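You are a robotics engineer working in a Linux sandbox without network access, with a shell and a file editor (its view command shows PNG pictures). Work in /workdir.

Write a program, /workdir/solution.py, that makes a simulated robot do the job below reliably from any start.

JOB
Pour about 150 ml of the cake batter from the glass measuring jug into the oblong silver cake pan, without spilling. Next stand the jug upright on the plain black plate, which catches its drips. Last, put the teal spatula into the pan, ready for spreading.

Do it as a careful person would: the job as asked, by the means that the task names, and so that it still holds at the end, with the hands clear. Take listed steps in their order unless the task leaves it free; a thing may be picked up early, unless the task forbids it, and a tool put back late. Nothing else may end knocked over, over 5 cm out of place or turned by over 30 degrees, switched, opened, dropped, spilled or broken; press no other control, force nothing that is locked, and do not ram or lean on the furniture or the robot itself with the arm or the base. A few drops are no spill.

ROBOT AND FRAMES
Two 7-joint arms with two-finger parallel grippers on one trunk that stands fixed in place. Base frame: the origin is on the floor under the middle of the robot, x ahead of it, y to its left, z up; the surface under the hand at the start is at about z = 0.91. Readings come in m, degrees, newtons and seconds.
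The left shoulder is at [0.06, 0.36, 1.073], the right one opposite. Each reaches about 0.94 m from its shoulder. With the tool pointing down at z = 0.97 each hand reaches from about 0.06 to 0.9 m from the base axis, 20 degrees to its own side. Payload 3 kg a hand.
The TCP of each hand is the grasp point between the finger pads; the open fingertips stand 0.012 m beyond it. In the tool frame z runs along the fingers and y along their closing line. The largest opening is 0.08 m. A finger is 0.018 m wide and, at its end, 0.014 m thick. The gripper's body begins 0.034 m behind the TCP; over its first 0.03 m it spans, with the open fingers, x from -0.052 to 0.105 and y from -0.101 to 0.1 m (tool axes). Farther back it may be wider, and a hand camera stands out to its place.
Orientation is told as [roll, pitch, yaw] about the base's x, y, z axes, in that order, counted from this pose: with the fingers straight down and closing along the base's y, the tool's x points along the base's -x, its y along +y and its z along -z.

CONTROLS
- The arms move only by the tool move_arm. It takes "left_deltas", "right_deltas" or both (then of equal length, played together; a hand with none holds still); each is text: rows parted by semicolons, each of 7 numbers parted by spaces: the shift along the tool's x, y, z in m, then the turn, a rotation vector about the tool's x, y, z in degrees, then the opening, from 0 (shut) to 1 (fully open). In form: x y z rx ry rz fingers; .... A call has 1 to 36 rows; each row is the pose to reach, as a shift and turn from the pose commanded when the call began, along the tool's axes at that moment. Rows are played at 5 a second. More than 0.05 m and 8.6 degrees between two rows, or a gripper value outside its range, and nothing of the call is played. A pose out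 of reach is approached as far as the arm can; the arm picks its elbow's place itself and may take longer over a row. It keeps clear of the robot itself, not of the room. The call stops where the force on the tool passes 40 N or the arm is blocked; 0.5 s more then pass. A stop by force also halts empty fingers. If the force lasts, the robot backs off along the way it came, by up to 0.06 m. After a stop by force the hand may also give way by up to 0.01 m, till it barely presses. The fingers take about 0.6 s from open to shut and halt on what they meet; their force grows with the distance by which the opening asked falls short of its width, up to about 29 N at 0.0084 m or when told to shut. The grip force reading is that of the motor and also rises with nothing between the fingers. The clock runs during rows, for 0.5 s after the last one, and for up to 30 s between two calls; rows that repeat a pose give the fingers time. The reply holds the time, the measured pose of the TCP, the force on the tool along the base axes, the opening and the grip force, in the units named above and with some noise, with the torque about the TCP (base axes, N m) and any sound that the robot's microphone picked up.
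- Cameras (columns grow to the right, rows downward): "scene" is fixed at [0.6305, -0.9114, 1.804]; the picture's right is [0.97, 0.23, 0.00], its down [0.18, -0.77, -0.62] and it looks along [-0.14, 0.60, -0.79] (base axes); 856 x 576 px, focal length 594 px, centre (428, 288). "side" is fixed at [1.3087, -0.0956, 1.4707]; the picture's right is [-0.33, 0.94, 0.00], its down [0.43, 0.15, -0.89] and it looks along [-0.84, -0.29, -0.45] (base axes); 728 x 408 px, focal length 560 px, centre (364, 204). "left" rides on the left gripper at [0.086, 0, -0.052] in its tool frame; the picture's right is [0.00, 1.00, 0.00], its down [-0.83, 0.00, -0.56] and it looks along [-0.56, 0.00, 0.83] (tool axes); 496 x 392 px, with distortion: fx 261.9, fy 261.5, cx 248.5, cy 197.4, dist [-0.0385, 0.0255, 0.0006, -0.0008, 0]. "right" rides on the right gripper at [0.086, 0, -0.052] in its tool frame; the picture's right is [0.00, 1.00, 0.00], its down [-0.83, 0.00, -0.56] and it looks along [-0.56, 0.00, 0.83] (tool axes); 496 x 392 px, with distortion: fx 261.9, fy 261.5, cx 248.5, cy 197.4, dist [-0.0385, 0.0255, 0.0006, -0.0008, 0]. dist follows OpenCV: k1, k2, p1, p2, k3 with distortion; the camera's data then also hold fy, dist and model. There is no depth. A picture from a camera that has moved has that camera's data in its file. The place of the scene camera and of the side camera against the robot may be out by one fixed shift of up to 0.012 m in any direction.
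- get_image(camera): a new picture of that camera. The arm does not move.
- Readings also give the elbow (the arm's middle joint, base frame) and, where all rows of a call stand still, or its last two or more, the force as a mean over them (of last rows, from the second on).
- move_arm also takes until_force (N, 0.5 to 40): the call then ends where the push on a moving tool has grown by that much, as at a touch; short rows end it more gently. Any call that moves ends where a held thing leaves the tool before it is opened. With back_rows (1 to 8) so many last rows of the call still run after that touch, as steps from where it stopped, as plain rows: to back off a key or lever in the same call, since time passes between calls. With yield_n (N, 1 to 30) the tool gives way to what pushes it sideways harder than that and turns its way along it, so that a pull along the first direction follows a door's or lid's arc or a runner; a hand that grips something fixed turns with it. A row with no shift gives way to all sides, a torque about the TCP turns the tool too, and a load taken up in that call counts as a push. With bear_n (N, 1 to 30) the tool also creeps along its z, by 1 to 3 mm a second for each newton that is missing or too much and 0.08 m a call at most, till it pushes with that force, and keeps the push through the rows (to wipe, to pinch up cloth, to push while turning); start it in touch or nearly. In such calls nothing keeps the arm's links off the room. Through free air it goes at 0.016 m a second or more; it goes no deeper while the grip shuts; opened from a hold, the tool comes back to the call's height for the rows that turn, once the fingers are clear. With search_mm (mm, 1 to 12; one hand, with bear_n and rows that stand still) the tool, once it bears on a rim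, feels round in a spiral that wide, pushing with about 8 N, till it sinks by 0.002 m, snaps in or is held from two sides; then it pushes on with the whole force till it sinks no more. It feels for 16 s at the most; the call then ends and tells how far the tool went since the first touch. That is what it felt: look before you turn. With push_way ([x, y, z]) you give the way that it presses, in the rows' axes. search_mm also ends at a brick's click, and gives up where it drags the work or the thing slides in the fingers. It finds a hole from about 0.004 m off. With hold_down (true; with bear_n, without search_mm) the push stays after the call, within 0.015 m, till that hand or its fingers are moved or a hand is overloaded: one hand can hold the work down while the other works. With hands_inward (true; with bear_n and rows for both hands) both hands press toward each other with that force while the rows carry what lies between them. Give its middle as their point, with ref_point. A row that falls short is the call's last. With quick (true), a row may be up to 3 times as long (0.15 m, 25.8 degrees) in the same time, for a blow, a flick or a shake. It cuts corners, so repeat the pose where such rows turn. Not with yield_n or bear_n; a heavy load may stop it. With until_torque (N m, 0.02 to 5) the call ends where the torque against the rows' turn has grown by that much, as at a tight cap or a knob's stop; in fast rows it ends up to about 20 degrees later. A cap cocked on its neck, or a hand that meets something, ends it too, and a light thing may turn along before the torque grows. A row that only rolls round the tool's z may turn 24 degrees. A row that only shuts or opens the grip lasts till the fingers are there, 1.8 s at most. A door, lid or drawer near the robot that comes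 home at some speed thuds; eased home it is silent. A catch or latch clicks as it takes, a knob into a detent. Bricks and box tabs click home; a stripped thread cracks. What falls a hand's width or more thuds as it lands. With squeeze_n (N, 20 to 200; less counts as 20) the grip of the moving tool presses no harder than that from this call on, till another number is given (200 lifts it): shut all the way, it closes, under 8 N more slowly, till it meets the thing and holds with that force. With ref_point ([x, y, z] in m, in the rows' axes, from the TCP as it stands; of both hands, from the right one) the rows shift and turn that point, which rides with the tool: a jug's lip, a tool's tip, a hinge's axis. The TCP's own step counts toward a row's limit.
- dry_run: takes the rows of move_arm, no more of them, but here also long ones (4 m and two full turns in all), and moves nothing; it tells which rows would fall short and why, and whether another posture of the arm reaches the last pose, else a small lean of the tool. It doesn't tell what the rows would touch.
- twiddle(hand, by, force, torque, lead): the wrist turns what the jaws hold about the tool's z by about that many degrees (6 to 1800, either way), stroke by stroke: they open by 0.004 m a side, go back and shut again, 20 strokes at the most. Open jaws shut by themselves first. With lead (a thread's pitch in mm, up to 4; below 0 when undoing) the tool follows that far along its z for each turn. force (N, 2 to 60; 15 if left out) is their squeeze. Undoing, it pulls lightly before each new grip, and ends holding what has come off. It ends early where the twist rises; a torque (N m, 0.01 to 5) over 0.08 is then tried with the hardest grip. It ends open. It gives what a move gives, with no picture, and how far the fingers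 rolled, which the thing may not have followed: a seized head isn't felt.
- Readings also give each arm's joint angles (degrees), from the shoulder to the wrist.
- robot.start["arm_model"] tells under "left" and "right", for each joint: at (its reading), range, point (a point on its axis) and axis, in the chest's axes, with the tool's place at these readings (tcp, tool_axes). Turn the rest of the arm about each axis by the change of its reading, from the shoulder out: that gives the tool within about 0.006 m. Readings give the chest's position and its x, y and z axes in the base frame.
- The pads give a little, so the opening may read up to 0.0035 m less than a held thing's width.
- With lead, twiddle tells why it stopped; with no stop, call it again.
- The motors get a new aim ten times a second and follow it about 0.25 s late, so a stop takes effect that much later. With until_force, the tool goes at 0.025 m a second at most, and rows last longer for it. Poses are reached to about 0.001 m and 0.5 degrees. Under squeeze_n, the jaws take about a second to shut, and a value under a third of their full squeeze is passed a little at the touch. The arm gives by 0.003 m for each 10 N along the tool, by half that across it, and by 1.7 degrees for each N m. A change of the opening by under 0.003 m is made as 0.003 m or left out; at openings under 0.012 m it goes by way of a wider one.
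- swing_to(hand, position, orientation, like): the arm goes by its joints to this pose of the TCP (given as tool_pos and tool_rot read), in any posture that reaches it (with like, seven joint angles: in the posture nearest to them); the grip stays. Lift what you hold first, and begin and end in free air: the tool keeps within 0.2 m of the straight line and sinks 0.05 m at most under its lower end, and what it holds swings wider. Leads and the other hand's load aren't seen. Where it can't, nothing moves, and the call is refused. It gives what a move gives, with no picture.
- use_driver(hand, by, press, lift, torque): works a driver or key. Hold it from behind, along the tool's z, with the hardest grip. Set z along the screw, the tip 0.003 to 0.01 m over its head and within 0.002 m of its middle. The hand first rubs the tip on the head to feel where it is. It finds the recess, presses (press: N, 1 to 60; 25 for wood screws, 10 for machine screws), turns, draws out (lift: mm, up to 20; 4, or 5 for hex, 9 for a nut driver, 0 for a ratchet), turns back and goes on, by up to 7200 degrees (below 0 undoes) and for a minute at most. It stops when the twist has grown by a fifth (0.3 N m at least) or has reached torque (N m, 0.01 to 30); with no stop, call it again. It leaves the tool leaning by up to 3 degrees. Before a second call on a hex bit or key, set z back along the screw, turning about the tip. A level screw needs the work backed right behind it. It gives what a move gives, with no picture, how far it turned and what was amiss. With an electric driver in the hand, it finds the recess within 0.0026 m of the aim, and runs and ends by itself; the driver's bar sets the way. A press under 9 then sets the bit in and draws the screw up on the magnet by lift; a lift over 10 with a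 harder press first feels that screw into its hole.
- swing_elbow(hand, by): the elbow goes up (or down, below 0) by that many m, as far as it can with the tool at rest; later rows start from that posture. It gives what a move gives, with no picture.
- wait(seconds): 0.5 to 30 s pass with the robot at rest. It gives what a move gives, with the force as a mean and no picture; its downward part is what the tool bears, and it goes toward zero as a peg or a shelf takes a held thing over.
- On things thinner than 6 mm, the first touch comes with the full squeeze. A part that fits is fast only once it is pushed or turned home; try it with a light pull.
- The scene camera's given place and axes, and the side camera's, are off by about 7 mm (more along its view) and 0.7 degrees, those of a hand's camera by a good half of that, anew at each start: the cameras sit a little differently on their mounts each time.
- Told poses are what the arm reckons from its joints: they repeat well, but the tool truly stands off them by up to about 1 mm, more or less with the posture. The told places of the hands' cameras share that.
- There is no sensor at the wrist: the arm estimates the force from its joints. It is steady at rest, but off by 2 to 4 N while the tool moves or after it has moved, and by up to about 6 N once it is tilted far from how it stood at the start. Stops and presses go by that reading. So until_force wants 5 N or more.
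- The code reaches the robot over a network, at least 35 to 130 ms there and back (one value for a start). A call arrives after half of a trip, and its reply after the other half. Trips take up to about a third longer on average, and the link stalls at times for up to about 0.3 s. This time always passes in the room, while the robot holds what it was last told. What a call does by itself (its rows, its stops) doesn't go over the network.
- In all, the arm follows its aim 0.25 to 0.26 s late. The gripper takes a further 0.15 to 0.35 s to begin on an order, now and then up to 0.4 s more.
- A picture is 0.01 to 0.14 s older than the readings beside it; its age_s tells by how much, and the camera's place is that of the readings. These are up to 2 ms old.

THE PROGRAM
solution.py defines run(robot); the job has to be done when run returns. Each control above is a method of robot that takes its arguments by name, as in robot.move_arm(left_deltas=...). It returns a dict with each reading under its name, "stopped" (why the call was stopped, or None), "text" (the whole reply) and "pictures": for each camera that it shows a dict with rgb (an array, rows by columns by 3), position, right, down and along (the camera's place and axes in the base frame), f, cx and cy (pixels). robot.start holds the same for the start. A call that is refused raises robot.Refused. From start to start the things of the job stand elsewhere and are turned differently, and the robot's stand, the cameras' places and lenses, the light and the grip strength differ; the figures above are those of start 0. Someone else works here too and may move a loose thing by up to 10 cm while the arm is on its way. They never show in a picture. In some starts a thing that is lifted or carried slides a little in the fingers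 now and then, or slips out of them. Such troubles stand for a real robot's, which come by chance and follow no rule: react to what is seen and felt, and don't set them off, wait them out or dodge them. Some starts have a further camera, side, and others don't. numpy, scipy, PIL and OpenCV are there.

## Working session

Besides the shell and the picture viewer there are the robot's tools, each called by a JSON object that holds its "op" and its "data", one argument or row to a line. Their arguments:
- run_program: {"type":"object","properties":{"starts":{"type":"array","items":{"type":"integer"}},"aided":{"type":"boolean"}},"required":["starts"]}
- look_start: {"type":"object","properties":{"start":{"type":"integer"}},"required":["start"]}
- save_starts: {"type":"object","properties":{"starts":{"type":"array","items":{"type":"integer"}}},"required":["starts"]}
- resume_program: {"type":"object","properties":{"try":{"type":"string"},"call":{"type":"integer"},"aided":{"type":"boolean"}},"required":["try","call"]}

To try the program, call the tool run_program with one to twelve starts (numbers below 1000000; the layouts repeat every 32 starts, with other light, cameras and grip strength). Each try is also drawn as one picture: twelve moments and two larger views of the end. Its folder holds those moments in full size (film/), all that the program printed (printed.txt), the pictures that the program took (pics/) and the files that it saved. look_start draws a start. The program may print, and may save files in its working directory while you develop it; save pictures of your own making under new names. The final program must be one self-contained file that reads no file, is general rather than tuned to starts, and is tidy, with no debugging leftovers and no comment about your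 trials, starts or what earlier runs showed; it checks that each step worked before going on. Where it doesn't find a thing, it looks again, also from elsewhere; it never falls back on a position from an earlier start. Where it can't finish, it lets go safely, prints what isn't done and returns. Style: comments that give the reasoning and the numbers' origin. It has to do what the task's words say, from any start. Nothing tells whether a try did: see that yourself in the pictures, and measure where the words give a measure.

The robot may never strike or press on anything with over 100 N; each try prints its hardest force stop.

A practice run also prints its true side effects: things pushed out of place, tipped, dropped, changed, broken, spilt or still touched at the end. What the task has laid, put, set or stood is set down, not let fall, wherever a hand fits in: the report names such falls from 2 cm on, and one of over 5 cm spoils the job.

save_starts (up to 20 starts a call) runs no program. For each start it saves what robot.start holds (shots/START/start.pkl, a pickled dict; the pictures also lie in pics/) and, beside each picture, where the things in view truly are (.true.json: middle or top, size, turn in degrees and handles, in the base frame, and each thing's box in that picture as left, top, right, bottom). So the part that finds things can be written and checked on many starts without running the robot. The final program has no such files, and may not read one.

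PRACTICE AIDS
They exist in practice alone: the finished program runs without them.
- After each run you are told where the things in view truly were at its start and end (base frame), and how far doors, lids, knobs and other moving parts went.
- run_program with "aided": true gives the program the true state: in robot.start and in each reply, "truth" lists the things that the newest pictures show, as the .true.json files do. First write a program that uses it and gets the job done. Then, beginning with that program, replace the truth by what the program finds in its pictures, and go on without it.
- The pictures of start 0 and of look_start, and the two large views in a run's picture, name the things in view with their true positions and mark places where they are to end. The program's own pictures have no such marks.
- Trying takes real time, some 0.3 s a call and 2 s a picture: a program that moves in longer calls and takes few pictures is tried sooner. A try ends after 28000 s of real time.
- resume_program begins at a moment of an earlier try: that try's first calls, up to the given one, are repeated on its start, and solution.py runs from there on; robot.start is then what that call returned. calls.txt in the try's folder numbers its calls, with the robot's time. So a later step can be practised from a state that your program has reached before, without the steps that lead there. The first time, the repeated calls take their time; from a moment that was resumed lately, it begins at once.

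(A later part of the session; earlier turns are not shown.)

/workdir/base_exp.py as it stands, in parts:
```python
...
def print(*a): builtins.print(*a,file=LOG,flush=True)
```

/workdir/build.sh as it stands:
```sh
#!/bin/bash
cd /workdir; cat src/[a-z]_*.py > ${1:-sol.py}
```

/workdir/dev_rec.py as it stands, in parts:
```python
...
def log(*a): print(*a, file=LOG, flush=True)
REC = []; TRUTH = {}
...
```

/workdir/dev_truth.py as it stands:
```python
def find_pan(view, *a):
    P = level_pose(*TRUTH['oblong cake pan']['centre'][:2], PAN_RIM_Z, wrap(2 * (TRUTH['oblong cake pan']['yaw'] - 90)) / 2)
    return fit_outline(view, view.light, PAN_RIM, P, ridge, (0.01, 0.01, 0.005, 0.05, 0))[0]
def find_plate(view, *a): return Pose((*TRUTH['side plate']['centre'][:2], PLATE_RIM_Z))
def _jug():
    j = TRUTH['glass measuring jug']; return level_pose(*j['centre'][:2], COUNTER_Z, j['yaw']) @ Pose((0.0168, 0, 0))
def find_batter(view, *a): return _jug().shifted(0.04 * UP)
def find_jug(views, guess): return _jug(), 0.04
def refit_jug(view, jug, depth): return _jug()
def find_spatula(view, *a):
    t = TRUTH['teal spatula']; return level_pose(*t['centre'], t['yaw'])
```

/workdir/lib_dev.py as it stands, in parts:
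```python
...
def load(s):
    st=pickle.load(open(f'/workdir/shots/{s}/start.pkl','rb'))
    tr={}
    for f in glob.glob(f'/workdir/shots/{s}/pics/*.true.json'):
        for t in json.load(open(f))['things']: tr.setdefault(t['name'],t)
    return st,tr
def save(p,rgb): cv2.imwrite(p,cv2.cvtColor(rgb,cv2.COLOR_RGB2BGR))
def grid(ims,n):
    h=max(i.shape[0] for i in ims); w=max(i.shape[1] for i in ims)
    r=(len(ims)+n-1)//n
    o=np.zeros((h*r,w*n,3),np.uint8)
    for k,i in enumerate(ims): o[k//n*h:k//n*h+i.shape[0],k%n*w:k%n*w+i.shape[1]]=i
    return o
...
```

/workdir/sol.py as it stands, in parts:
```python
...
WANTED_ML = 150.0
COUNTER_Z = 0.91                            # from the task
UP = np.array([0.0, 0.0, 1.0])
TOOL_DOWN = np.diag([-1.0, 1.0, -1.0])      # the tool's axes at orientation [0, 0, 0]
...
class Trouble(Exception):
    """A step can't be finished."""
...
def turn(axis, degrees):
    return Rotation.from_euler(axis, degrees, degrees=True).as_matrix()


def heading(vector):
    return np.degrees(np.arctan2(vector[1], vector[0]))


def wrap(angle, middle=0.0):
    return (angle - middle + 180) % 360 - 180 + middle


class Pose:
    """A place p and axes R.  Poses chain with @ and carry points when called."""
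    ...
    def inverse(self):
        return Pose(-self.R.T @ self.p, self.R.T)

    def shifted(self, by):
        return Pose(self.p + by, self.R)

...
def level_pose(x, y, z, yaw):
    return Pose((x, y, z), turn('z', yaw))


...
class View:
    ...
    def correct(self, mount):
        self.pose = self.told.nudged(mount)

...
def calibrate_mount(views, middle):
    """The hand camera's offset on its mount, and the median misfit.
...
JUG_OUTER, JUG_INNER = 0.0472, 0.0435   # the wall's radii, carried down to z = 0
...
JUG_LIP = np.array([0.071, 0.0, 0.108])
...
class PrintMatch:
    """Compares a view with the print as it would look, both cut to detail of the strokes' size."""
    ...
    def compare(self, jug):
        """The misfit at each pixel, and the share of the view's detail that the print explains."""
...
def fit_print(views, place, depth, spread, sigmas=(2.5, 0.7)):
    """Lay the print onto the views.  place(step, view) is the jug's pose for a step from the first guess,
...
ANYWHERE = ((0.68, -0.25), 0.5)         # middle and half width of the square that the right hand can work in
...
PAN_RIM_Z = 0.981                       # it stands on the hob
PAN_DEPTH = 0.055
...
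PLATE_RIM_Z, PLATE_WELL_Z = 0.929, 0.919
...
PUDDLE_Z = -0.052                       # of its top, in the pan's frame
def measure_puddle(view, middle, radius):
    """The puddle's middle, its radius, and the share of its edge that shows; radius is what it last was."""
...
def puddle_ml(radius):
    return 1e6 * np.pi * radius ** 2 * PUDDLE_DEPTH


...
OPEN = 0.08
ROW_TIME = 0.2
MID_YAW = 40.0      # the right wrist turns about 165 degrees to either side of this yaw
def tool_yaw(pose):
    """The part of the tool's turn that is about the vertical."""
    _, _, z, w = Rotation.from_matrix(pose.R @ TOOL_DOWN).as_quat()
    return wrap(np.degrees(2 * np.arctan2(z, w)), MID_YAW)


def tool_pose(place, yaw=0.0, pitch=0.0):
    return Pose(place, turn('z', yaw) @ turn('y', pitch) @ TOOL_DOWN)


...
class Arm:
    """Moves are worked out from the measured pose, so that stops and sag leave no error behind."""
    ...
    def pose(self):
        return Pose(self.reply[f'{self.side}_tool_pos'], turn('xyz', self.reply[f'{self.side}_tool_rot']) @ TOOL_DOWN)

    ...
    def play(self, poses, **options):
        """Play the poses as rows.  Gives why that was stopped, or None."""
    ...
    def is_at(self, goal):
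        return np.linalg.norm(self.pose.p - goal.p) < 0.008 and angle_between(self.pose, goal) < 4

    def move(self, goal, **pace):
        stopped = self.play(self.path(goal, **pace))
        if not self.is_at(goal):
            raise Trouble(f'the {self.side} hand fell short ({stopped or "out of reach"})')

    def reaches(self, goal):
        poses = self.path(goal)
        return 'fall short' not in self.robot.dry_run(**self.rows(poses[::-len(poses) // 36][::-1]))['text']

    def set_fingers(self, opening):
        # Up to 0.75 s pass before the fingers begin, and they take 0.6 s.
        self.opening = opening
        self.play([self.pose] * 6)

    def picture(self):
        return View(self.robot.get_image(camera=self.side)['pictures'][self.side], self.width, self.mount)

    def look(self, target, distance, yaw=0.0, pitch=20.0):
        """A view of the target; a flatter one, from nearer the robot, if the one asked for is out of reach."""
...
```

```bash
cd /workdir; cat >> src/c_jug.py <<'E'


def regrip(grip, step):
    """The tool's pose on the jug after the wall slid down, rolled on and twisted between the pads."""
    slide, roll, twist = step
    return Pose(R=turn('z', roll)) @ grip @ Pose((0, 0, -slide), turn('y', twist))


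def follow_grip(view, grip, depth):
    """The tool's pose on the held jug as the view shows it, and the print's match; grip is what it last was."""
    def place(step, view):
        return view.tool @ regrip(grip, step).inverse()

    # The bars repeat every 8 mm, so the slide is searched before it is fitted.
    coarse = PrintMatch(view, place((0.004, 0, 0), view), depth, 3.0)
    steps = [(slide, roll, 0) for slide in np.arange(0, 0.013, 0.003) for roll in (-4, 0, 4)]
    grip = regrip(grip, max(steps, key=lambda step: coarse.compare(place(step, view))[1]))
    step, match = fit_print([view], place, depth, (0.003, 4, 2), (2.5,))
    return regrip(grip, step), match
E
cat > src/f_job.py <<'E'


# ---------------------------------------------------------------- the job

SHOULDER = np.array([0.06, -0.36, 1.073])
LEFT_REST = tool_pose((0.40, 0.22, 1.30))
# Spots on the counter to look over from 0.5 m, and the hand's yaw for each.
OVERVIEWS = [((x, y, COUNTER_Z), yaw) for x, y, yaw in
             ((0.64, -0.33, 0), (0.70, -0.20, -25), (0.55, -0.42, 0), (0.80, -0.38, 0), (0.60, -0.05, 20))]
CARRY_Z = PAN_RIM_Z + 0.045
POUR_SPOT = np.array([-0.055, 0.0, PUDDLE_Z])
POUR_HEADING = -110.0       # toward the robot's right, where the wrist can tip farthest
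READY_TILT = 35.0
PINCH_Z = 0.078
SLIDE_LIMIT = 0.010
WALL_WIDTHS, HANDLE_WIDTHS = (0.002, 0.012), (0.007, 0.032)
HAND_CORNERS = [(0.04, 0.1, 0), (-0.04, 0.1, 0), (0.04, -0.1, 0), (-0.04, -0.1, 0), (0.105, 0, 0)]


def jug_grip(bearing):
    return Pose(R=turn('z', bearing)) @ Pose((-0.055, 0, PINCH_Z), turn('y', -7) @ turn('z', 90) @ TOOL_DOWN)


def pouring(spot, tilt):
    """The jug's pose with its lip over the spot and its lowest point 25 mm above the pan's rim."""
    R = turn('z', POUR_HEADING) @ turn('y', tilt)
    foot = R @ ((JUG_OUTER, 0, 0) - JUG_LIP)
    return Pose(np.r_[spot[:2], PAN_RIM_Z + 0.025 - min(foot[2], 0)] - R @ JUG_LIP, R)


class Job:
    def __init__(self, robot):
        self.robot, self.right, self.left = robot, Arm(robot, 'right'), Arm(robot, 'left')
        self.pan = self.plate = self.depth = None
        self.load = self.grip = self.home = None
        self.puddle, self.radius = POUR_SPOT, 0.0
        self.tilt = 0.0

    def search(self, name, find):
        for target, yaw in OVERVIEWS:
            found = find(self.right.look(np.array(target), 0.5, yaw), *ANYWHERE)
            if found is not None:
                return found
        raise Trouble(f'the {name} is nowhere to be seen')

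    # ---- holding things

    @property
    def held(self):
        return self.right.pose @ self.grip.inverse()

    def feel_hold(self):
        low, high = WALL_WIDTHS if self.load == 'jug' else HANDLE_WIDTHS
        if not low < self.right.width < high:
            name, self.load = self.load, None
            raise Trouble(f'the {name} is not between the fingers')

    def see_hold(self):
        """Look how the jug sits in the fingers.  Gives how far it has slid down."""
        grip, match = follow_grip(self.right.picture(), self.grip, self.depth)
        if match > 0.25:
            self.grip = grip
        log_grip(self, grip, match)
        return self.grip.p[2] - PINCH_Z

    def close_on(self, name, thing, grip):
        goal = thing @ grip
        stopped = self.right.play(self.right.path(goal, speed=0.025), until_force=10)
        if stopped or not self.right.is_at(goal):
            raise Trouble(f'the way to the {name} is not free')
        self.right.set_fingers(0.0)
        self.load, self.grip, self.home = name, grip, thing
        self.feel_hold()

    def carry(self, goal, speed=0.14, rate=36.0, slide_limit=np.inf):
        for _ in range(8):
            path = self.right.path(goal @ self.grip, speed, rate, self.grip.inverse().p)
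            leg = path if len(path) < 22 else path[:15]
            stopped = self.right.play(leg)
            self.feel_hold()
            if self.load == 'jug' and self.see_hold() > slide_limit:
                raise Trouble('the jug has slid too far in the fingers')
            if self.right.is_at(path[-1]):
                return
            if not self.right.is_at(leg[-1]) and 'held' not in str(stopped):
                break
        raise Trouble(f'the {self.load} did not get there ({stopped or "out of reach"})')

    def set_down(self, goal):
        for _ in range(3):
            path = self.right.path(goal.shifted(-0.012 * UP) @ self.grip, speed=0.012)
            stopped = self.right.play(path, until_force=5)
            log('  touch', (self.held.p - goal.p).round(4), bool(stopped))
            if self.held.p[2] < goal.p[2] + 0.005:
                break
        self.right.play([self.right.pose.shifted(-0.0015 * UP)] * 2)
        where = self.held
        self.right.set_fingers(0.04)
        self.load = None
        self.right.play(self.right.path(self.right.pose @ Pose((0, 0, -0.06)), speed=0.08))
        return where

    # ---- the jug

    def measure_jug(self):
        guess = self.search('jug', lambda view, *area: find_batter(view, *area, self.pan))
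        views = [self.right.look(guess.p + 0.02 * UP, 0.28, *slant) for slant in ((45, 0), (0, 25), (-20, -15), (-75, -5))]
        mount, misfit = calibrate_mount(views, guess.p)
        if misfit < 0.001:
            self.right.mount = mount
        for view in views:
            view.correct(self.right.mount)
        jug, self.depth = find_jug(views, guess)
        if jug is None:
            raise Trouble('the jug is not where it was')
        return jug

    def take_jug(self):
        jug = self.measure_jug()

        def cost(grip):
            tool = jug @ grip
            return (np.linalg.norm((tool(HAND_CORNERS) - self.pan.p)[:, :2], axis=1).max()
                    + (abs(tool_yaw(tool) - MID_YAW) > 150))

        grip = min(jug_grip(-30), jug_grip(30), key=cost)
        log('grip', grip.p.round(3), 'tool yaw', tool_yaw(jug @ grip))
        self.right.opening = 0.04
        above = jug @ grip @ Pose((0, 0, -0.07))
        self.right.move(above.shifted(0.04 * UP))
        self.right.move(above)
        jug = refit_jug(self.right.picture(), jug, self.depth)
        if jug is None:
            raise Trouble('the jug was moved')
        self.close_on('jug', jug, grip)
        self.carry(jug.shifted(0.015 * UP), speed=0.03, slide_limit=SLIDE_LIMIT)
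        self.carry(level_pose(*jug.p[:2], CARRY_Z, jug.yaw), speed=0.08, slide_limit=SLIDE_LIMIT)

    def over_pan(self, yaw):
        return level_pose(*(self.pan.p[:2] + (-0.1, -0.03)), CARRY_Z, yaw)

    def tip(self, spot, tilt, rate):
        count = int(abs(tilt - self.tilt) / rate / ROW_TIME) + 1
        stopped = self.right.play([pouring(spot, t) @ self.grip for t in np.linspace(self.tilt, tilt, count + 1)[1:]])
        self.tilt = self.held.tilt if stopped else tilt
        self.feel_hold()

    def pour(self):
        self.left.move(LEFT_REST)
        self.pan = self.search('pan', find_pan)
        self.plate = self.search('plate', find_plate)
        self.take_jug()
        spot = self.pan(POUR_SPOT)
        self.carry(self.over_pan(POUR_HEADING), slide_limit=SLIDE_LIMIT)
        self.carry(pouring(spot, READY_TILT), rate=25)
        self.tilt = READY_TILT
        view = self.left.look(spot, 0.40, -35, -6)
        pan = find_pan(view, self.pan.p, 0.35)
        middle, radius = pan(self.puddle), self.radius
        history = []
        self.tip(spot, 45, 10)
        while self.tilt < 112:
            reply = self.right.reply
            view = self.left.picture()
            m, r, share = measure_puddle(view, middle, radius)
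            if share > 0.6 and r > 0.008:
                middle, radius = m, r
            history.append((reply['time'], puddle_ml(radius)))
            (t0, v0), (t1, v1) = history[-3:][0], history[-1]
            flow = (v1 - v0) / max(t1 - t0, 0.5)
            log('pour t %.2f tilt %.1f r %.1f share %.2f V %.1f flow %.1f w %.4f' % (t1, self.tilt, r * 1000, share, v1, flow, self.right.width), (m - pan.p).round(4), in_hand(self))
            if v1 + 1.0 * flow + 1 > WANTED_ML:
                break
            wanted = np.clip((WANTED_ML - v1) / 5, 2.5, 10)
            self.tip(spot, self.tilt + np.clip(0.4 + 0.3 * (wanted - flow), -2, 2), 12)
        self.tip(spot, READY_TILT, 30)
        self.robot.wait(seconds=1)
        m, r, share = measure_puddle(self.left.picture(), middle, radius)
        log('final r %.1f share %.2f V %.1f' % (r * 1000, share, puddle_ml(r)))
        self.depth = 0.02
        self.see_hold()
        self.left.move(LEFT_REST)

    def stand_jug(self):
        if self.load is None:
            self.take_jug()
        outward = heading(self.plate.p - SHOULDER)
        yaw = outward + 180 - heading(self.grip.p)
        self.carry(self.over_pan(POUR_HEADING))
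        frame = level_pose(*self.plate.p[:2], PLATE_WELL_Z, outward)
        self.carry(frame @ level_pose(-0.09, 0, CARRY_Z - PLATE_WELL_Z, yaw - outward))
        for short, lean in ((0, 0), (0.006, 0), (0.012, 0), (0.012, 1.5), (0.014, 3), (0.016, 5), (0.018, 8)):
            goal = frame @ Pose((-short, 0, JUG_OUTER * np.sin(np.radians(lean))), turn('y', -lean) @ turn('z', yaw - outward))
            if self.right.reaches(goal.shifted(0.04 * UP) @ self.grip):
                break
        log('short', short, lean)
        self.carry(goal.shifted(0.03 * UP))
        jug = self.set_down(goal)
        log('jug set', jug.p, jug.tilt)
        self.right.picture()
        self.right.move(self.right.pose.shifted(frame.R @ (-0.05, 0, 0.05)))
        self.right.opening = OPEN
        for slant in ((0, 20), (-30, -10)):
            self.right.look(jug.p + 0.04 * UP, 0.3, *slant)

    def lay_spatula(self):
        self.pan = find_pan(self.right.look(self.pan.p, 0.4), *ANYWHERE)
        spatula = self.search('spatula', find_spatula)
        spatula = find_spatula(self.right.look(spatula.p, 0.27, wrap(spatula.yaw - 180, MID_YAW), 28), spatula.p, 0.3)
        grip = Pose((-0.02, 0, 0.009), turn('z', 180) @ TOOL_DOWN)
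        self.right.opening = 0.045
        self.right.move((spatula @ Pose((0.06, 0, 0.08))) @ grip)
        spatula = find_spatula(self.right.picture(), spatula.p, 0.3)
        self.right.move(spatula.shifted(0.03 * UP) @ grip)
        self.right.picture()
        self.close_on('spatula', spatula, grip)
        log('spatula width', self.right.width)
        self.carry(level_pose(*spatula.p[:2], CARRY_Z, spatula.yaw), speed=0.08)
        self.right.picture()
        lay = min((self.pan.yaw + 180 + slant for slant in (-25, 25)), key=lambda yaw: abs(wrap(yaw - spatula.yaw)))
        goal = level_pose(*self.pan((0.004, 0, 0))[:2], PAN_RIM_Z - PAN_DEPTH + 0.005, lay)
        self.carry(level_pose(*goal.p[:2], CARRY_Z, lay))
        self.right.picture()
        self.carry(goal.shifted(0.025 * UP), speed=0.06)
        where = self.set_down(goal)
        log('spatula set', where.p, self.right.reply['right_wrist_force'])
        self.right.look(self.pan.p, 0.36)

    def recover(self):
        if self.load is not None:
            yaw = self.held.yaw if self.load == 'jug' else self.home.yaw
            home = level_pose(*self.home.p, yaw)
            self.carry(level_pose(*home.p[:2], max(self.held.p[2], home.p[2] + 0.025), yaw))
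            self.carry(home.shifted(0.025 * UP), speed=0.08)
            self.set_down(home)
        else:
            self.right.set_fingers(0.04)
            self.right.play(self.right.path(self.right.pose @ Pose((0, 0, -0.06)), speed=0.08))
        self.right.opening = OPEN
        self.right.play(self.right.path(self.right.pose.shifted(0.08 * UP)))


def run(robot):
    job = Job(robot)
    for step in (job.pour, job.stand_jug, job.lay_spatula):
        for _ in range(3):
            try:
                step()
                break
            except Trouble as trouble:
                log('TROUBLE', trouble)
                print(trouble)
                job.recover()
        else:
            return
E
cat >> dev_rec.py <<'E'
def in_hand(job):
    t = TRUTH.get('glass measuring jug')
    if t is None: return ''
    return 'true-in-hand %s tilt %s' % ((1000 * (job.held.inverse()(t['centre']) - (-0.0168, 0, 0.055))).round(0), t['tilt'])
def log_grip(job, grip, match):
    REC[-1]['grip'] = (grip.p, grip.R); REC[-1]['depth'] = job.depth
    log('  hold t %.1f match %.2f slide %.1f bearing %.1f w %.4f' % (job.right.reply['time'], match, 1000 * (grip.p[2] - PINCH_Z), wrap(heading(grip.p) - 180), job.right.width), in_hand(job))
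E
./build.sh; cat sol.py dev_rec.py dev_truth.py > solution.py; python -c "import solution"; rm -f log.txt
```

```text
(no output)
```

{"op": "run_program", "data": {
  "starts": [11,8,9,4],
  "aided": true
}}

```text
start 11: the program ran to its end; ended at 151 s after 156 calls; force stops 0; side effects: none; picture: runs/018_start11/film.png
truly, at the start (base frame, m): glass measuring jug middle [0.509, -0.445, 0.965], turned 68.0 degrees; oblong cake pan middle [0.615, -0.132, 0.953], turned 93.0 degrees; side plate middle [0.771, -0.442, 0.92], turned 57.0 degrees; teal spatula middle [0.361, -0.384, 0.915], turned 84.0 degrees; beater eject button middle [0.374, -0.645, 1.064], slid to -0.0 (shut 0.0, open 0.004); hand mixer speed slider middle [0.405, -0.642, 1.065], slid to 0.0 (shut 0.0, open 0.012); hand mixer middle [0.37, -0.654, 0.985], turned 95.0 degrees
truly, at the end (base frame, m): glass measuring jug middle [0.75, -0.451, 0.971], turned 27.0 degrees; oblong cake pan middle [0.617, -0.13, 0.953], turned 93.0 degrees; side plate middle [0.771, -0.442, 0.92], turned 57.0 degrees; teal spatula middle [0.613, -0.127, 0.934], turned 161.0 degrees
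truly, parts that move: beater eject button slides from 0 (shut) to 4 (open) mm: -0 at the start, -0 to -0 on the way, -0 at the end; hand mixer speed slider slides from 0 (shut) to 12 (open) mm: 0 at the start, 0 to 0 on the way, 0 at the end; far left burner knob turns from 0 (shut) to 200 (open) degrees: 0 at the start, 0 to 0 on the way, 0 at the end; far right burner knob turns from 0 (shut) to 200 (open) degrees: 0 at the start, 0 to 0 on the way, 0 at the end; top peninsula drawer slides from 0 (shut) to 475 (open) mm: 0 at the start, 0 to 0 on the way, 0 at the end; oven temperature dial turns from 0 (shut) to 260 (open) degrees: 0 at the start, 0 to 0 on the way, 0 at the end; stand mixer whisk turns from 0 (shut) to 360 (open) degrees: 0 at the start, 0 to 0 on the way, 0 at the end

start 8: the program ran to its end; ended at 147 s after 155 calls; force stops 0; side effects: none; picture: runs/018_start8/film.png
truly, at the start (base frame, m): glass measuring jug middle [0.66, -0.518, 0.965], turned 90.0 degrees; oblong cake pan middle [0.715, -0.182, 0.953], turned 93.0 degrees; side plate middle [0.883, -0.477, 0.92], turned -156.0 degrees; teal spatula middle [0.467, -0.444, 0.915], turned 89.0 degrees; beater eject button middle [0.474, -0.695, 1.064], slid to -0.0 (shut 0.0, open 0.004); hand mixer speed slider middle [0.505, -0.692, 1.065], slid to 0.0 (shut 0.0, open 0.012); hand mixer middle [0.47, -0.704, 0.985], turned 95.0 degrees
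truly, at the end (base frame, m): glass measuring jug middle [0.866, -0.484, 0.971], turned 25.0 degrees; oblong cake pan middle [0.716, -0.18, 0.953], turned 93.0 degrees; side plate middle [0.883, -0.477, 0.92], turned -156.0 degrees; teal spatula middle [0.719, -0.178, 0.933], turned 158.0 degrees
truly, parts that move: beater eject button slides from 0 (shut) to 4 (open) mm: -0 at the start, -0 to -0 on the way, -0 at the end; hand mixer speed slider slides from 0 (shut) to 12 (open) mm: 0 at the start, 0 to 0 on the way, 0 at the end; far left burner knob turns from 0 (shut) to 200 (open) degrees: 0 at the start, 0 to 0 on the way, 0 at the end; top peninsula drawer slides from 0 (shut) to 475 (open) mm: 0 at the start, 0 to 0 on the way, 0 at the end; stand mixer whisk turns from 0 (shut) to 360 (open) degrees: 0 at the start, 0 to 0 on the way, 0 at the end; oven temperature dial turns from 0 (shut) to 260 (open) degrees: 0 at the start, 0 to 0 on the way, 0 at the end; second peninsula drawer slides from 0 (shut) to 475 (open) mm: 0 at the start, 0 to 0 on the way, 0 at the end

start 9: the program ran to its end; ended at 148 s after 161 calls; force stops 0; side effects: none; picture: runs/018_start9/film.png
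truly, at the start (base frame, m): glass measuring jug middle [0.596, -0.458, 0.965], turned 53.0 degrees; oblong cake pan middle [0.665, -0.182, 0.953], turned 93.0 degrees; side plate middle [0.877, -0.537, 0.92], turned 69.0 degrees; teal spatula middle [0.417, -0.444, 0.915], turned 89.0 degrees; hand mixer speed slider middle [0.455, -0.692, 1.065], slid to 0.0 (shut 0.0, open 0.012); hand mixer middle [0.42, -0.704, 0.985], turned 95.0 degrees; measuring spoon middle [0.516, -0.778, 0.929], turned -65.0 degrees
truly, at the end (base frame, m): glass measuring jug middle [0.857, -0.541, 0.971], turned 17.0 degrees; oblong cake pan middle [0.665, -0.182, 0.953], turned 93.0 degrees; side plate middle [0.877, -0.537, 0.92], turned 69.0 degrees; teal spatula middle [0.668, -0.182, 0.933], turned 159.0 degrees; far left burner knob middle [0.535, 0.319, 0.926], turned to 0.0 degrees (shut 0.0, open 200.0)
truly, parts that move: hand mixer speed slider slides from 0 (shut) to 12 (open) mm: 0 at the start, 0 to 0 on the way, 0 at the end; far left burner knob turns from 0 (shut) to 200 (open) degrees: 0 at the start, 0 to 0 on the way, 0 at the end; top peninsula drawer slides from 0 (shut) to 475 (open) mm: 0 at the start, 0 to 0 on the way, 0 at the end; second peninsula drawer slides from 0 (shut) to 475 (open) mm: 0 at the start, 0 to 0 on the way, 0 at the end; oven temperature dial turns from 0 (shut) to 260 (open) degrees: 0 at the start, 0 to 0 on the way, 0 at the end; stand mixer whisk turns from 0 (shut) to 360 (open) degrees: 0 at the start, 0 to 0 on the way, 0 at the end

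start 4: the program ran to its end; ended at 138 s after 155 calls; force stops 0; side effects: none; picture: runs/018_start4/film.png
truly, at the start (base frame, m): glass measuring jug middle [0.586, -0.487, 0.965], turned 177.0 degrees; oblong cake pan middle [0.615, -0.082, 0.953], turned 93.0 degrees; side plate middle [0.833, -0.475, 0.92], turned 85.0 degrees; teal spatula middle [0.367, -0.344, 0.915], turned 89.0 degrees; beater eject button middle [0.374, -0.595, 1.064], slid to -0.0 (shut 0.0, open 0.004); hand mixer speed slider middle [0.405, -0.592, 1.065], slid to 0.0 (shut 0.0, open 0.012); hand mixer middle [0.37, -0.604, 0.985], turned 95.0 degrees; milk pan middle [0.689, 0.215, 0.973], turned -135.0 degrees
truly, at the end (base frame, m): glass measuring jug middle [0.819, -0.463, 0.971], turned -42.0 degrees; oblong cake pan middle [0.615, -0.082, 0.953], turned 93.0 degrees; side plate middle [0.833, -0.475, 0.92], turned 85.0 degrees; teal spatula middle [0.621, -0.081, 0.933], turned 159.0 degrees; far left burner knob middle [0.485, 0.419, 0.926], turned to 0.0 degrees (shut 0.0, open 200.0)
truly, parts that move: beater eject button slides from 0 (shut) to 4 (open) mm: -0 at the start, -0 to -0 on the way, -0 at the end; hand mixer speed slider slides from 0 (shut) to 12 (open) mm: 0 at the start, 0 to 0 on the way, 0 at the end; far left burner knob turns from 0 (shut) to 200 (open) degrees: 0 at the start, 0 to 0 on the way, 0 at the end; stand mixer whisk turns from 0 (shut) to 360 (open) degrees: 0 at the start, 0 to 0 on the way, 0 at the end; far right burner knob turns from 0 (shut) to 200 (open) degrees: 0 at the start, 0 to 0 on the way, 0 at the end; top peninsula drawer slides from 0 (shut) to 475 (open) mm: 0 at the start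, 0 to 0 on the way, 0 at the end; second peninsula drawer slides from 0 (shut) to 475 (open) mm: 0 at the start, 0 to 0 on the way, 0 at the end
```

```bash
cd /workdir; for s in 11 8; do echo start $s; awk '/^pour/{n++; if(n%4!=0) next} {print}' runs/018_start$s/log.txt | cut -c1-150; done; for s in 9 4; do echo start $s;  grep -v '^pour' runs/018_start$s/log.txt | cut -c1-130; done
```

```text
start 11
grip [-0.048  0.027  0.078] tool yaw 128.0
  hold t 33.3 match 0.73 slide 1.0 bearing -32.8 w 0.0041 true-in-hand [-1.  2. -0.] tilt 3
  hold t 36.0 match 0.76 slide 1.2 bearing -32.9 w 0.0041 true-in-hand [-1.  2.  1.] tilt 1
  hold t 40.2 match 0.72 slide 1.8 bearing -33.6 w 0.0041 true-in-hand [-1.  2.  1.] tilt 2
  hold t 43.9 match 0.64 slide 1.9 bearing -33.5 w 0.0041 true-in-hand [-2.  2.  1.] tilt 1
  hold t 46.9 match 0.28 slide 9.2 bearing -36.9 w 0.0041 true-in-hand [-1.  4.  7.] tilt 36
pour t 55.00 tilt 51.0 r 4.4 share 0.19 V 0.0 flow 0.0 w 0.0041 [-0.0463 -0.0098 -0.052 ] true-in-hand [-1.  4.  8.] tilt 52
pour t 58.70 tilt 59.0 r 21.3 share 1.00 V 12.2 flow 6.8 w 0.0041 [-0.0599  0.0074 -0.052 ] true-in-hand [-2.  4.  8.] tilt 60
pour t 62.50 tilt 61.7 r 41.0 share 1.00 V 45.1 flow 6.8 w 0.0041 [-0.0612  0.0077 -0.052 ] true-in-hand [-1.  3.  8.] tilt 63
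pour t 66.10 tilt 67.1 r 52.0 share 1.00 V 72.4 flow 8.4 w 0.0041 [-0.0618  0.0063 -0.052 ] true-in-hand [-2.  3.  9.] tilt 68
pour t 69.80 tilt 71.2 r 60.6 share 0.99 V 98.6 flow 6.4 w 0.0041 [-0.0622  0.0052 -0.052 ] true-in-hand [-2.  4.  8.] tilt 72
pour t 73.40 tilt 75.0 r 67.6 share 0.94 V 122.5 flow 6.7 w 0.0041 [-0.0625  0.0041 -0.052 ] true-in-hand [-2.  4.  9.] tilt 76
pour t 77.00 tilt 74.6 r 72.2 share 0.93 V 139.6 flow 3.8 w 0.0041 [-0.0627  0.0036 -0.052 ] true-in-hand [-2.  4.  8.] tilt 75
final r 74.6 share 0.97 V 149.2
  hold t 81.9 match 0.43 slide 17.9 bearing -36.4 w 0.0041 true-in-hand [-3.  3. 18.] tilt 36
  hold t 89.1 match 0.25 slide 19.4 bearing -36.2 w 0.0041 true-in-hand [-3.  3. 19.] tilt 4
  hold t 93.6 match 0.30 slide 19.0 bearing -35.4 w 0.0041 true-in-hand [-4.  4. 19.] tilt 4
  hold t 96.6 match 0.30 slide 18.7 bearing -36.0 w 0.0038 true-in-hand [-4.  4. 18.] tilt 3
short 0 0
  hold t 99.0 match 0.30 slide 18.6 bearing -36.0 w 0.0038 true-in-hand [-3.  3. 17.] tilt 3
  touch [-0.0006 -0.0004 -0.0128] False
jug set [ 0.77040621 -0.44248425  0.90497571] 0.2069861546466911
spatula width 0.0128
  STOP right 143.7 stopped in row 13 (right hand): the force on the tool changed by as much as was asked; the commanded pose now lies on the row's lin
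  touch [-0.0002  0.0006  0.0017] True
spatula set [ 0.62030447 -0.12983751  0.9327    ] [0.4, 0.4, 0.6]
start 8
grip [-0.048  0.027  0.078] tool yaw 150.0
  hold t 33.9 match 0.76 slide 1.1 bearing -32.7 w 0.0043 true-in-hand [-1.  2.  1.] tilt 2
  hold t 36.7 match 0.81 slide 1.8 bearing -34.5 w 0.0036 true-in-hand [-1.  2.  0.] tilt 2
  hold t 41.0 match 0.82 slide 1.8 bearing -34.5 w 0.0036 true-in-hand [-2.  3.  0.] tilt 1
  hold t 45.2 match 0.70 slide 1.8 bearing -34.4 w 0.0036 true-in-hand [-1.  2.  0.] tilt 1
  hold t 48.4 match 0.29 slide 1.8 bearing -34.8 w 0.0036 true-in-hand [-1.  2. -0.] tilt 35
pour t 56.50 tilt 51.0 r 5.8 share 0.00 V 0.0 flow 0.0 w 0.0036 [-0.0476  0.001  -0.052 ] true-in-hand [-0.  2.  0.] tilt 52
pour t 60.10 tilt 57.9 r 33.0 share 1.00 V 29.1 flow 14.0 w 0.0036 [-0.0473  0.0038 -0.052 ] true-in-hand [-1.  2. -0.] tilt 59
pour t 63.70 tilt 58.4 r 45.1 share 1.00 V 54.4 flow 4.4 w 0.0036 [-0.0467  0.0049 -0.052 ] true-in-hand [-0.  2.  0.] tilt 59
pour t 67.30 tilt 64.3 r 56.9 share 1.00 V 86.7 flow 11.5 w 0.0036 [-0.0472  0.0039 -0.052 ] true-in-hand [-0.  2. -0.] tilt 66
pour t 70.90 tilt 65.3 r 65.3 share 1.00 V 114.2 flow 5.8 w 0.0036 [-0.0474  0.0037 -0.052 ] true-in-hand [-0.  2.  0.] tilt 66
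pour t 74.70 tilt 68.1 r 69.9 share 0.99 V 131.0 flow 4.4 w 0.0036 [-0.0474  0.0037 -0.052 ] true-in-hand [-1.  1.  1.] tilt 69
pour t 78.20 tilt 68.1 r 73.9 share 0.91 V 146.2 flow 4.2 w 0.0036 [-0.0477  0.0036 -0.052 ] true-in-hand [-1.  2.  1.] tilt 69
final r 75.3 share 1.00 V 152.1
  hold t 80.3 match 0.65 slide 1.5 bearing -34.3 w 0.0036 true-in-hand [-1.  1.  1.] tilt 36
  hold t 87.6 match 0.68 slide 1.9 bearing -34.3 w 0.0036 true-in-hand [-1.  1. -0.] tilt 1
  hold t 92.9 match 0.79 slide 1.9 bearing -34.4 w 0.0036 true-in-hand [-1.  2. -0.] tilt 1
short 0 0
  hold t 95.5 match 0.80 slide 1.9 bearing -34.5 w 0.0036 true-in-hand [-1.  1. -0.] tilt 1
  STOP right 100.0 stopped in row 17 (right hand): the force on the tool changed by as much as was asked; the commanded pose now lies on the row's lin
  touch [ 0.0006  0.0001 -0.0022] True
jug set [ 0.88358996 -0.4770543   0.91667985] 0.5475915337337333
spatula width 0.0125
  STOP right 139.4 stopped in row 13 (right hand): the force on the tool changed by as much as was asked; the commanded pose now lies on the row's lin
  touch [ 0.0006 -0.0002  0.0028] True
spatula set [ 0.71886381 -0.1798552   0.93336992] [-0.6, -0.4, -1.1]
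start 9
grip [-0.048  0.027  0.078] tool yaw 113.0
  hold t 33.0 match 0.71 slide -1.8 bearing -29.3 w 0.0046 true-in-hand [-1.  1. -3.] tilt 2
  hold t 35.8 match 0.76 slide -1.6 bearing -29.5 w 0.0046 true-in-hand [-0.  1. -3.] tilt 1
  hold t 39.9 match 0.68 slide -1.4 bearing -29.7 w 0.0046 true-in-hand [-1.  2. -3.] tilt 2
  hold t 43.0 match 0.65 slide -1.3 bearing -29.7 w 0.0046 true-in-hand [-0.  2. -3.] tilt 1
  hold t 46.2 match 0.27 slide 6.5 bearing -30.6 w 0.0046 true-in-hand [-1.  3.  5.] tilt 35
final r 75.4 share 1.00 V 152.4
  hold t 79.9 match 0.47 slide 15.0 bearing -31.1 w 0.0046 true-in-hand [-3.  2. 14.] tilt 35
  hold t 87.3 match 0.27 slide 15.9 bearing -31.1 w 0.0046 true-in-hand [-3.  2. 15.] tilt 2
  hold t 91.4 match 0.33 slide 16.0 bearing -31.0 w 0.0046 true-in-hand [-3.  2. 14.] tilt 2
  hold t 94.3 match 0.29 slide 15.8 bearing -31.0 w 0.0046 true-in-hand [-4.  2. 14.] tilt 1
short 0 0
  hold t 96.6 match 0.31 slide 16.7 bearing -34.5 w 0.0036 true-in-hand [-3.  3. 15.] tilt 2
  STOP right 98.7 stopped in row 5 (right hand): the force on the tool changed by as much as was asked; the commanded pose now lie
  touch [-0.0006 -0.0012  0.0228] True
  touch [ 0.0002  0.0002 -0.0118] False
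jug set [ 0.87730118 -0.53653119  0.90595792] 0.0720641101751606
spatula width 0.0123
  STOP right 140.9 stopped in row 13 (right hand): the force on the tool changed by as much as was asked; the commanded pose now l
  touch [-0.     -0.0007  0.0028] True
spatula set [ 0.66735678 -0.18157312  0.93376988] [-1.2, -0.1, -2.5]
start 4
grip [-0.048 -0.027  0.078] tool yaw -63.000000000000014
  hold t 28.0 match 0.73 slide 2.9 bearing 30.3 w 0.0049 true-in-hand [-2. -2.  1.] tilt 2
  hold t 30.8 match 0.71 slide 3.5 bearing 30.4 w 0.0049 true-in-hand [-2. -2.  2.] tilt 2
  hold t 36.0 match 0.72 slide 7.5 bearing 34.0 w 0.0039 true-in-hand [-2. -3.  2.] tilt 2
  hold t 39.3 match 0.73 slide 6.5 bearing 33.9 w 0.0037 true-in-hand [-1. -2.  2.] tilt 35
final r 75.1 share 0.95 V 151.3
  hold t 72.0 match 0.40 slide 9.7 bearing 34.1 w 0.0037 true-in-hand [-0. -3.  4.] tilt 34
  hold t 79.2 match 0.69 slide 7.3 bearing 34.1 w 0.0037 true-in-hand [-2. -2.  1.] tilt 3
  hold t 84.8 match 0.74 slide 7.3 bearing 34.1 w 0.0037 true-in-hand [-2. -2.  1.] tilt 2
short 0 0
  hold t 87.0 match 0.74 slide 7.3 bearing 34.1 w 0.0037 true-in-hand [-2. -1.  1.] tilt 1
  STOP right 91.7 stopped in row 18 (right hand): the force on the tool changed by as much as was asked; the commanded pose now li
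  touch [ 0.0013  0.0005 -0.0037] True
jug set [ 0.83433529 -0.47464403  0.91525569] 0.5851944509008992
spatula width 0.0134
  STOP right 131.0 stopped in row 13 (right hand): the force on the tool changed by as much as was asked; the commanded pose now l
  touch [ 0.0003 -0.0001  0.0023] True
spatula set [ 0.62098116 -0.08091138  0.93326988] [0.4, -0.1, -1.1]
```

View /workdir/runs/018_start11/film.png

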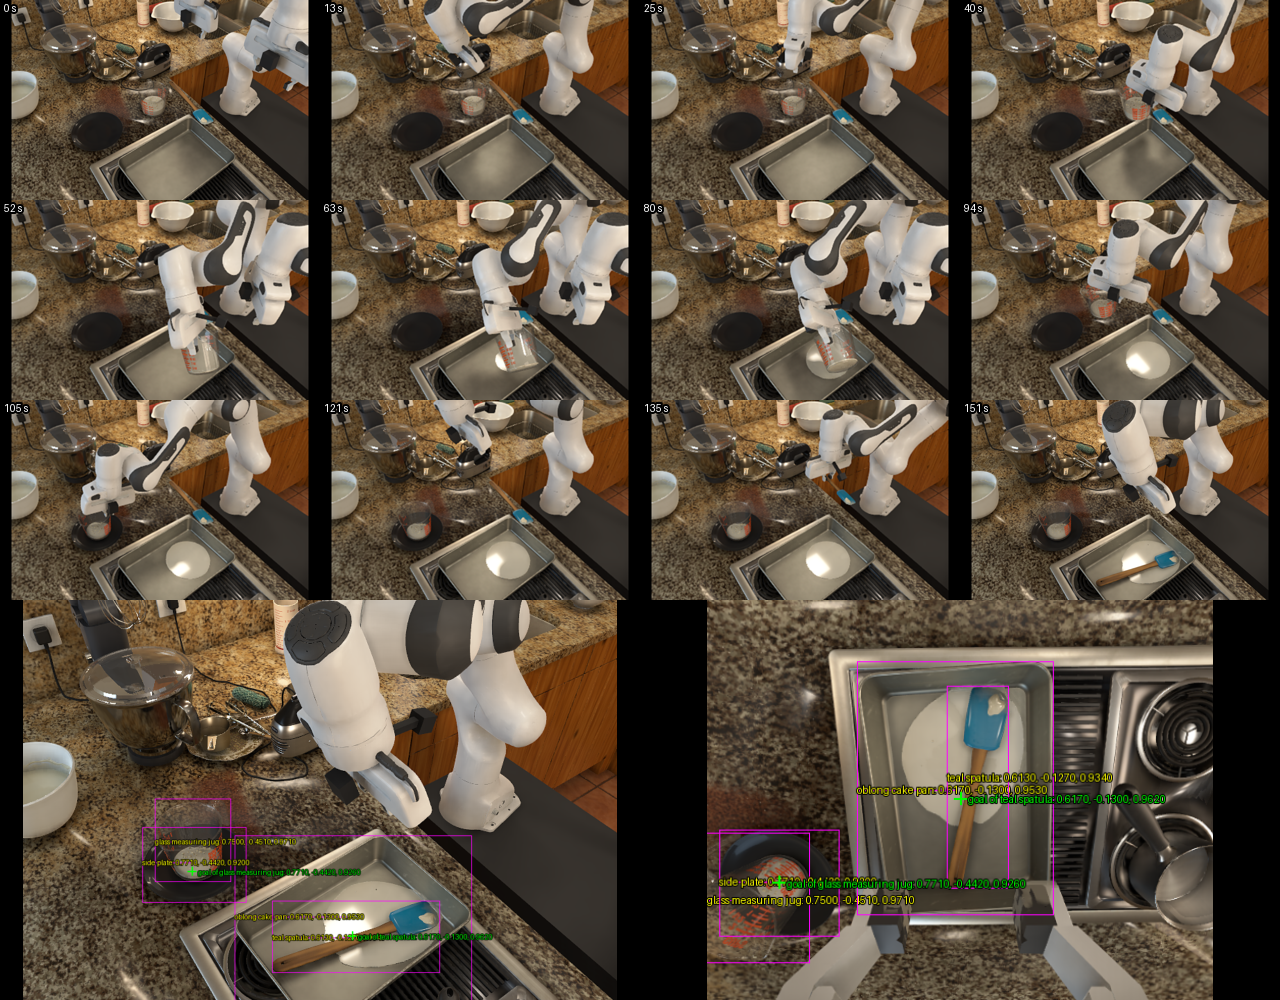

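```bash
cd /workdir; cat > v2.py <<'E'
import sys; from lib_dev import *
ims=[]
for run in sys.argv[2:]:
    R=pickle.load(open(f'runs/{run}/rec.pkl','rb'))
    H=[r for r in R if 'grip' in r]
    ims+=[cv2.resize(H[int(k)]['pic']['rgb'],None,fx=0.8,fy=0.8,interpolation=cv2.INTER_AREA) for k in sys.argv[1].split(',')]
    last=None
    for r in R:
        p=r['truth'].get('oblong cake pan',{}).get('centre')
        if p!=last: print(run,r['tag'],r['time'],p); last=p
save('pics/v.png',grid(ims,len(sys.argv[1].split(','))))
E
python v2.py 1,-5,-2,-1 018_start11 018_start4 018_start8 | head -30
```

```text
018_start11 pour/search 4.4 [0.615, -0.132, 0.953]
018_start11 lay_spatula 150.8 [0.617, -0.13, 0.953]
018_start4 pour/search 4.4 [0.615, -0.082, 0.953]
018_start8 pour/search 4.2 [0.715, -0.182, 0.953]
018_start8 lay_spatula 146.4 [0.716, -0.18, 0.953]
```

View /workdir/pics/v.png

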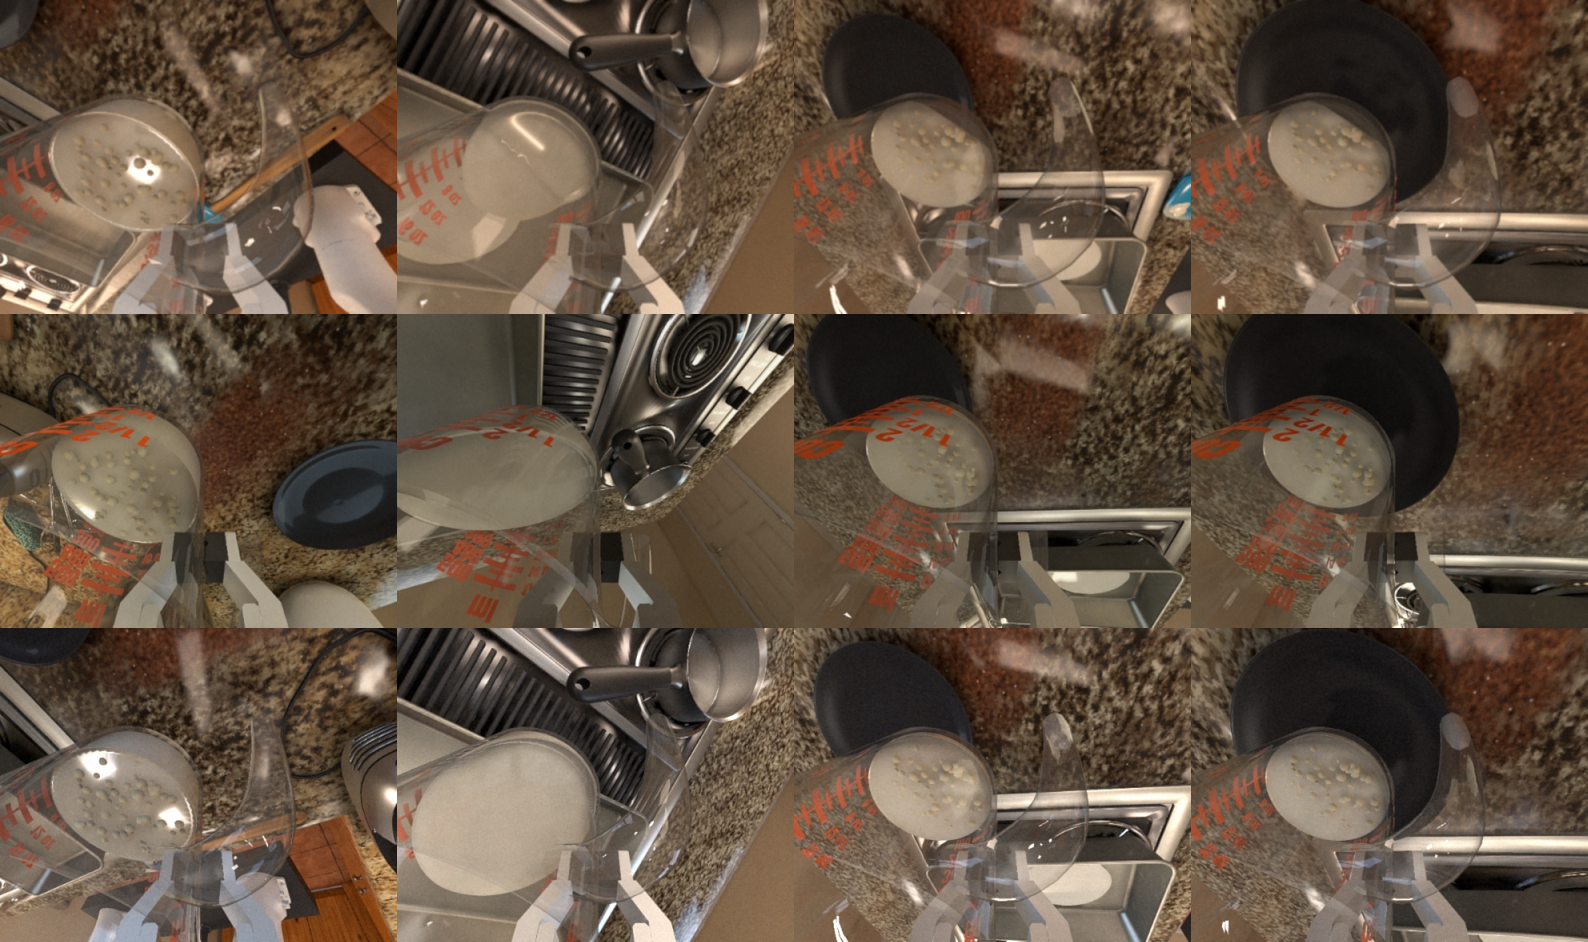

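```bash
cd /workdir; cat > v3.py <<'E'
import sys; from lib_dev import *
R=pickle.load(open(f'runs/{sys.argv[1]}/rec.pkl','rb'))
H=[r for r in R if 'grip' not in r and r['side']=='right']
L=[r for r in R if r['side']=='left']
H=H[2:]+[L[0],L[-3]]
print([r['tag'] for r in H])
save('pics/v.png',grid([cv2.resize(r['pic']['rgb'],None,fx=0.7,fy=0.7,interpolation=cv2.INTER_AREA) for r in H],5))
E
python v3.py 018_start9
```

```text
['take_jug/measure_jug/search', 'pour/take_jug/measure_jug', 'pour/take_jug/measure_jug', 'pour/take_jug/measure_jug', 'pour/take_jug/measure_jug', 'pour/take_jug', 'stand_jug', 'stand_jug', 'stand_jug', 'lay_spatula', 'lay_spatula/search', 'lay_spatula', 'lay_spatula', 'lay_spatula', 'lay_spatula', 'lay_spatula', 'lay_spatula', 'pour', 'pour']
```

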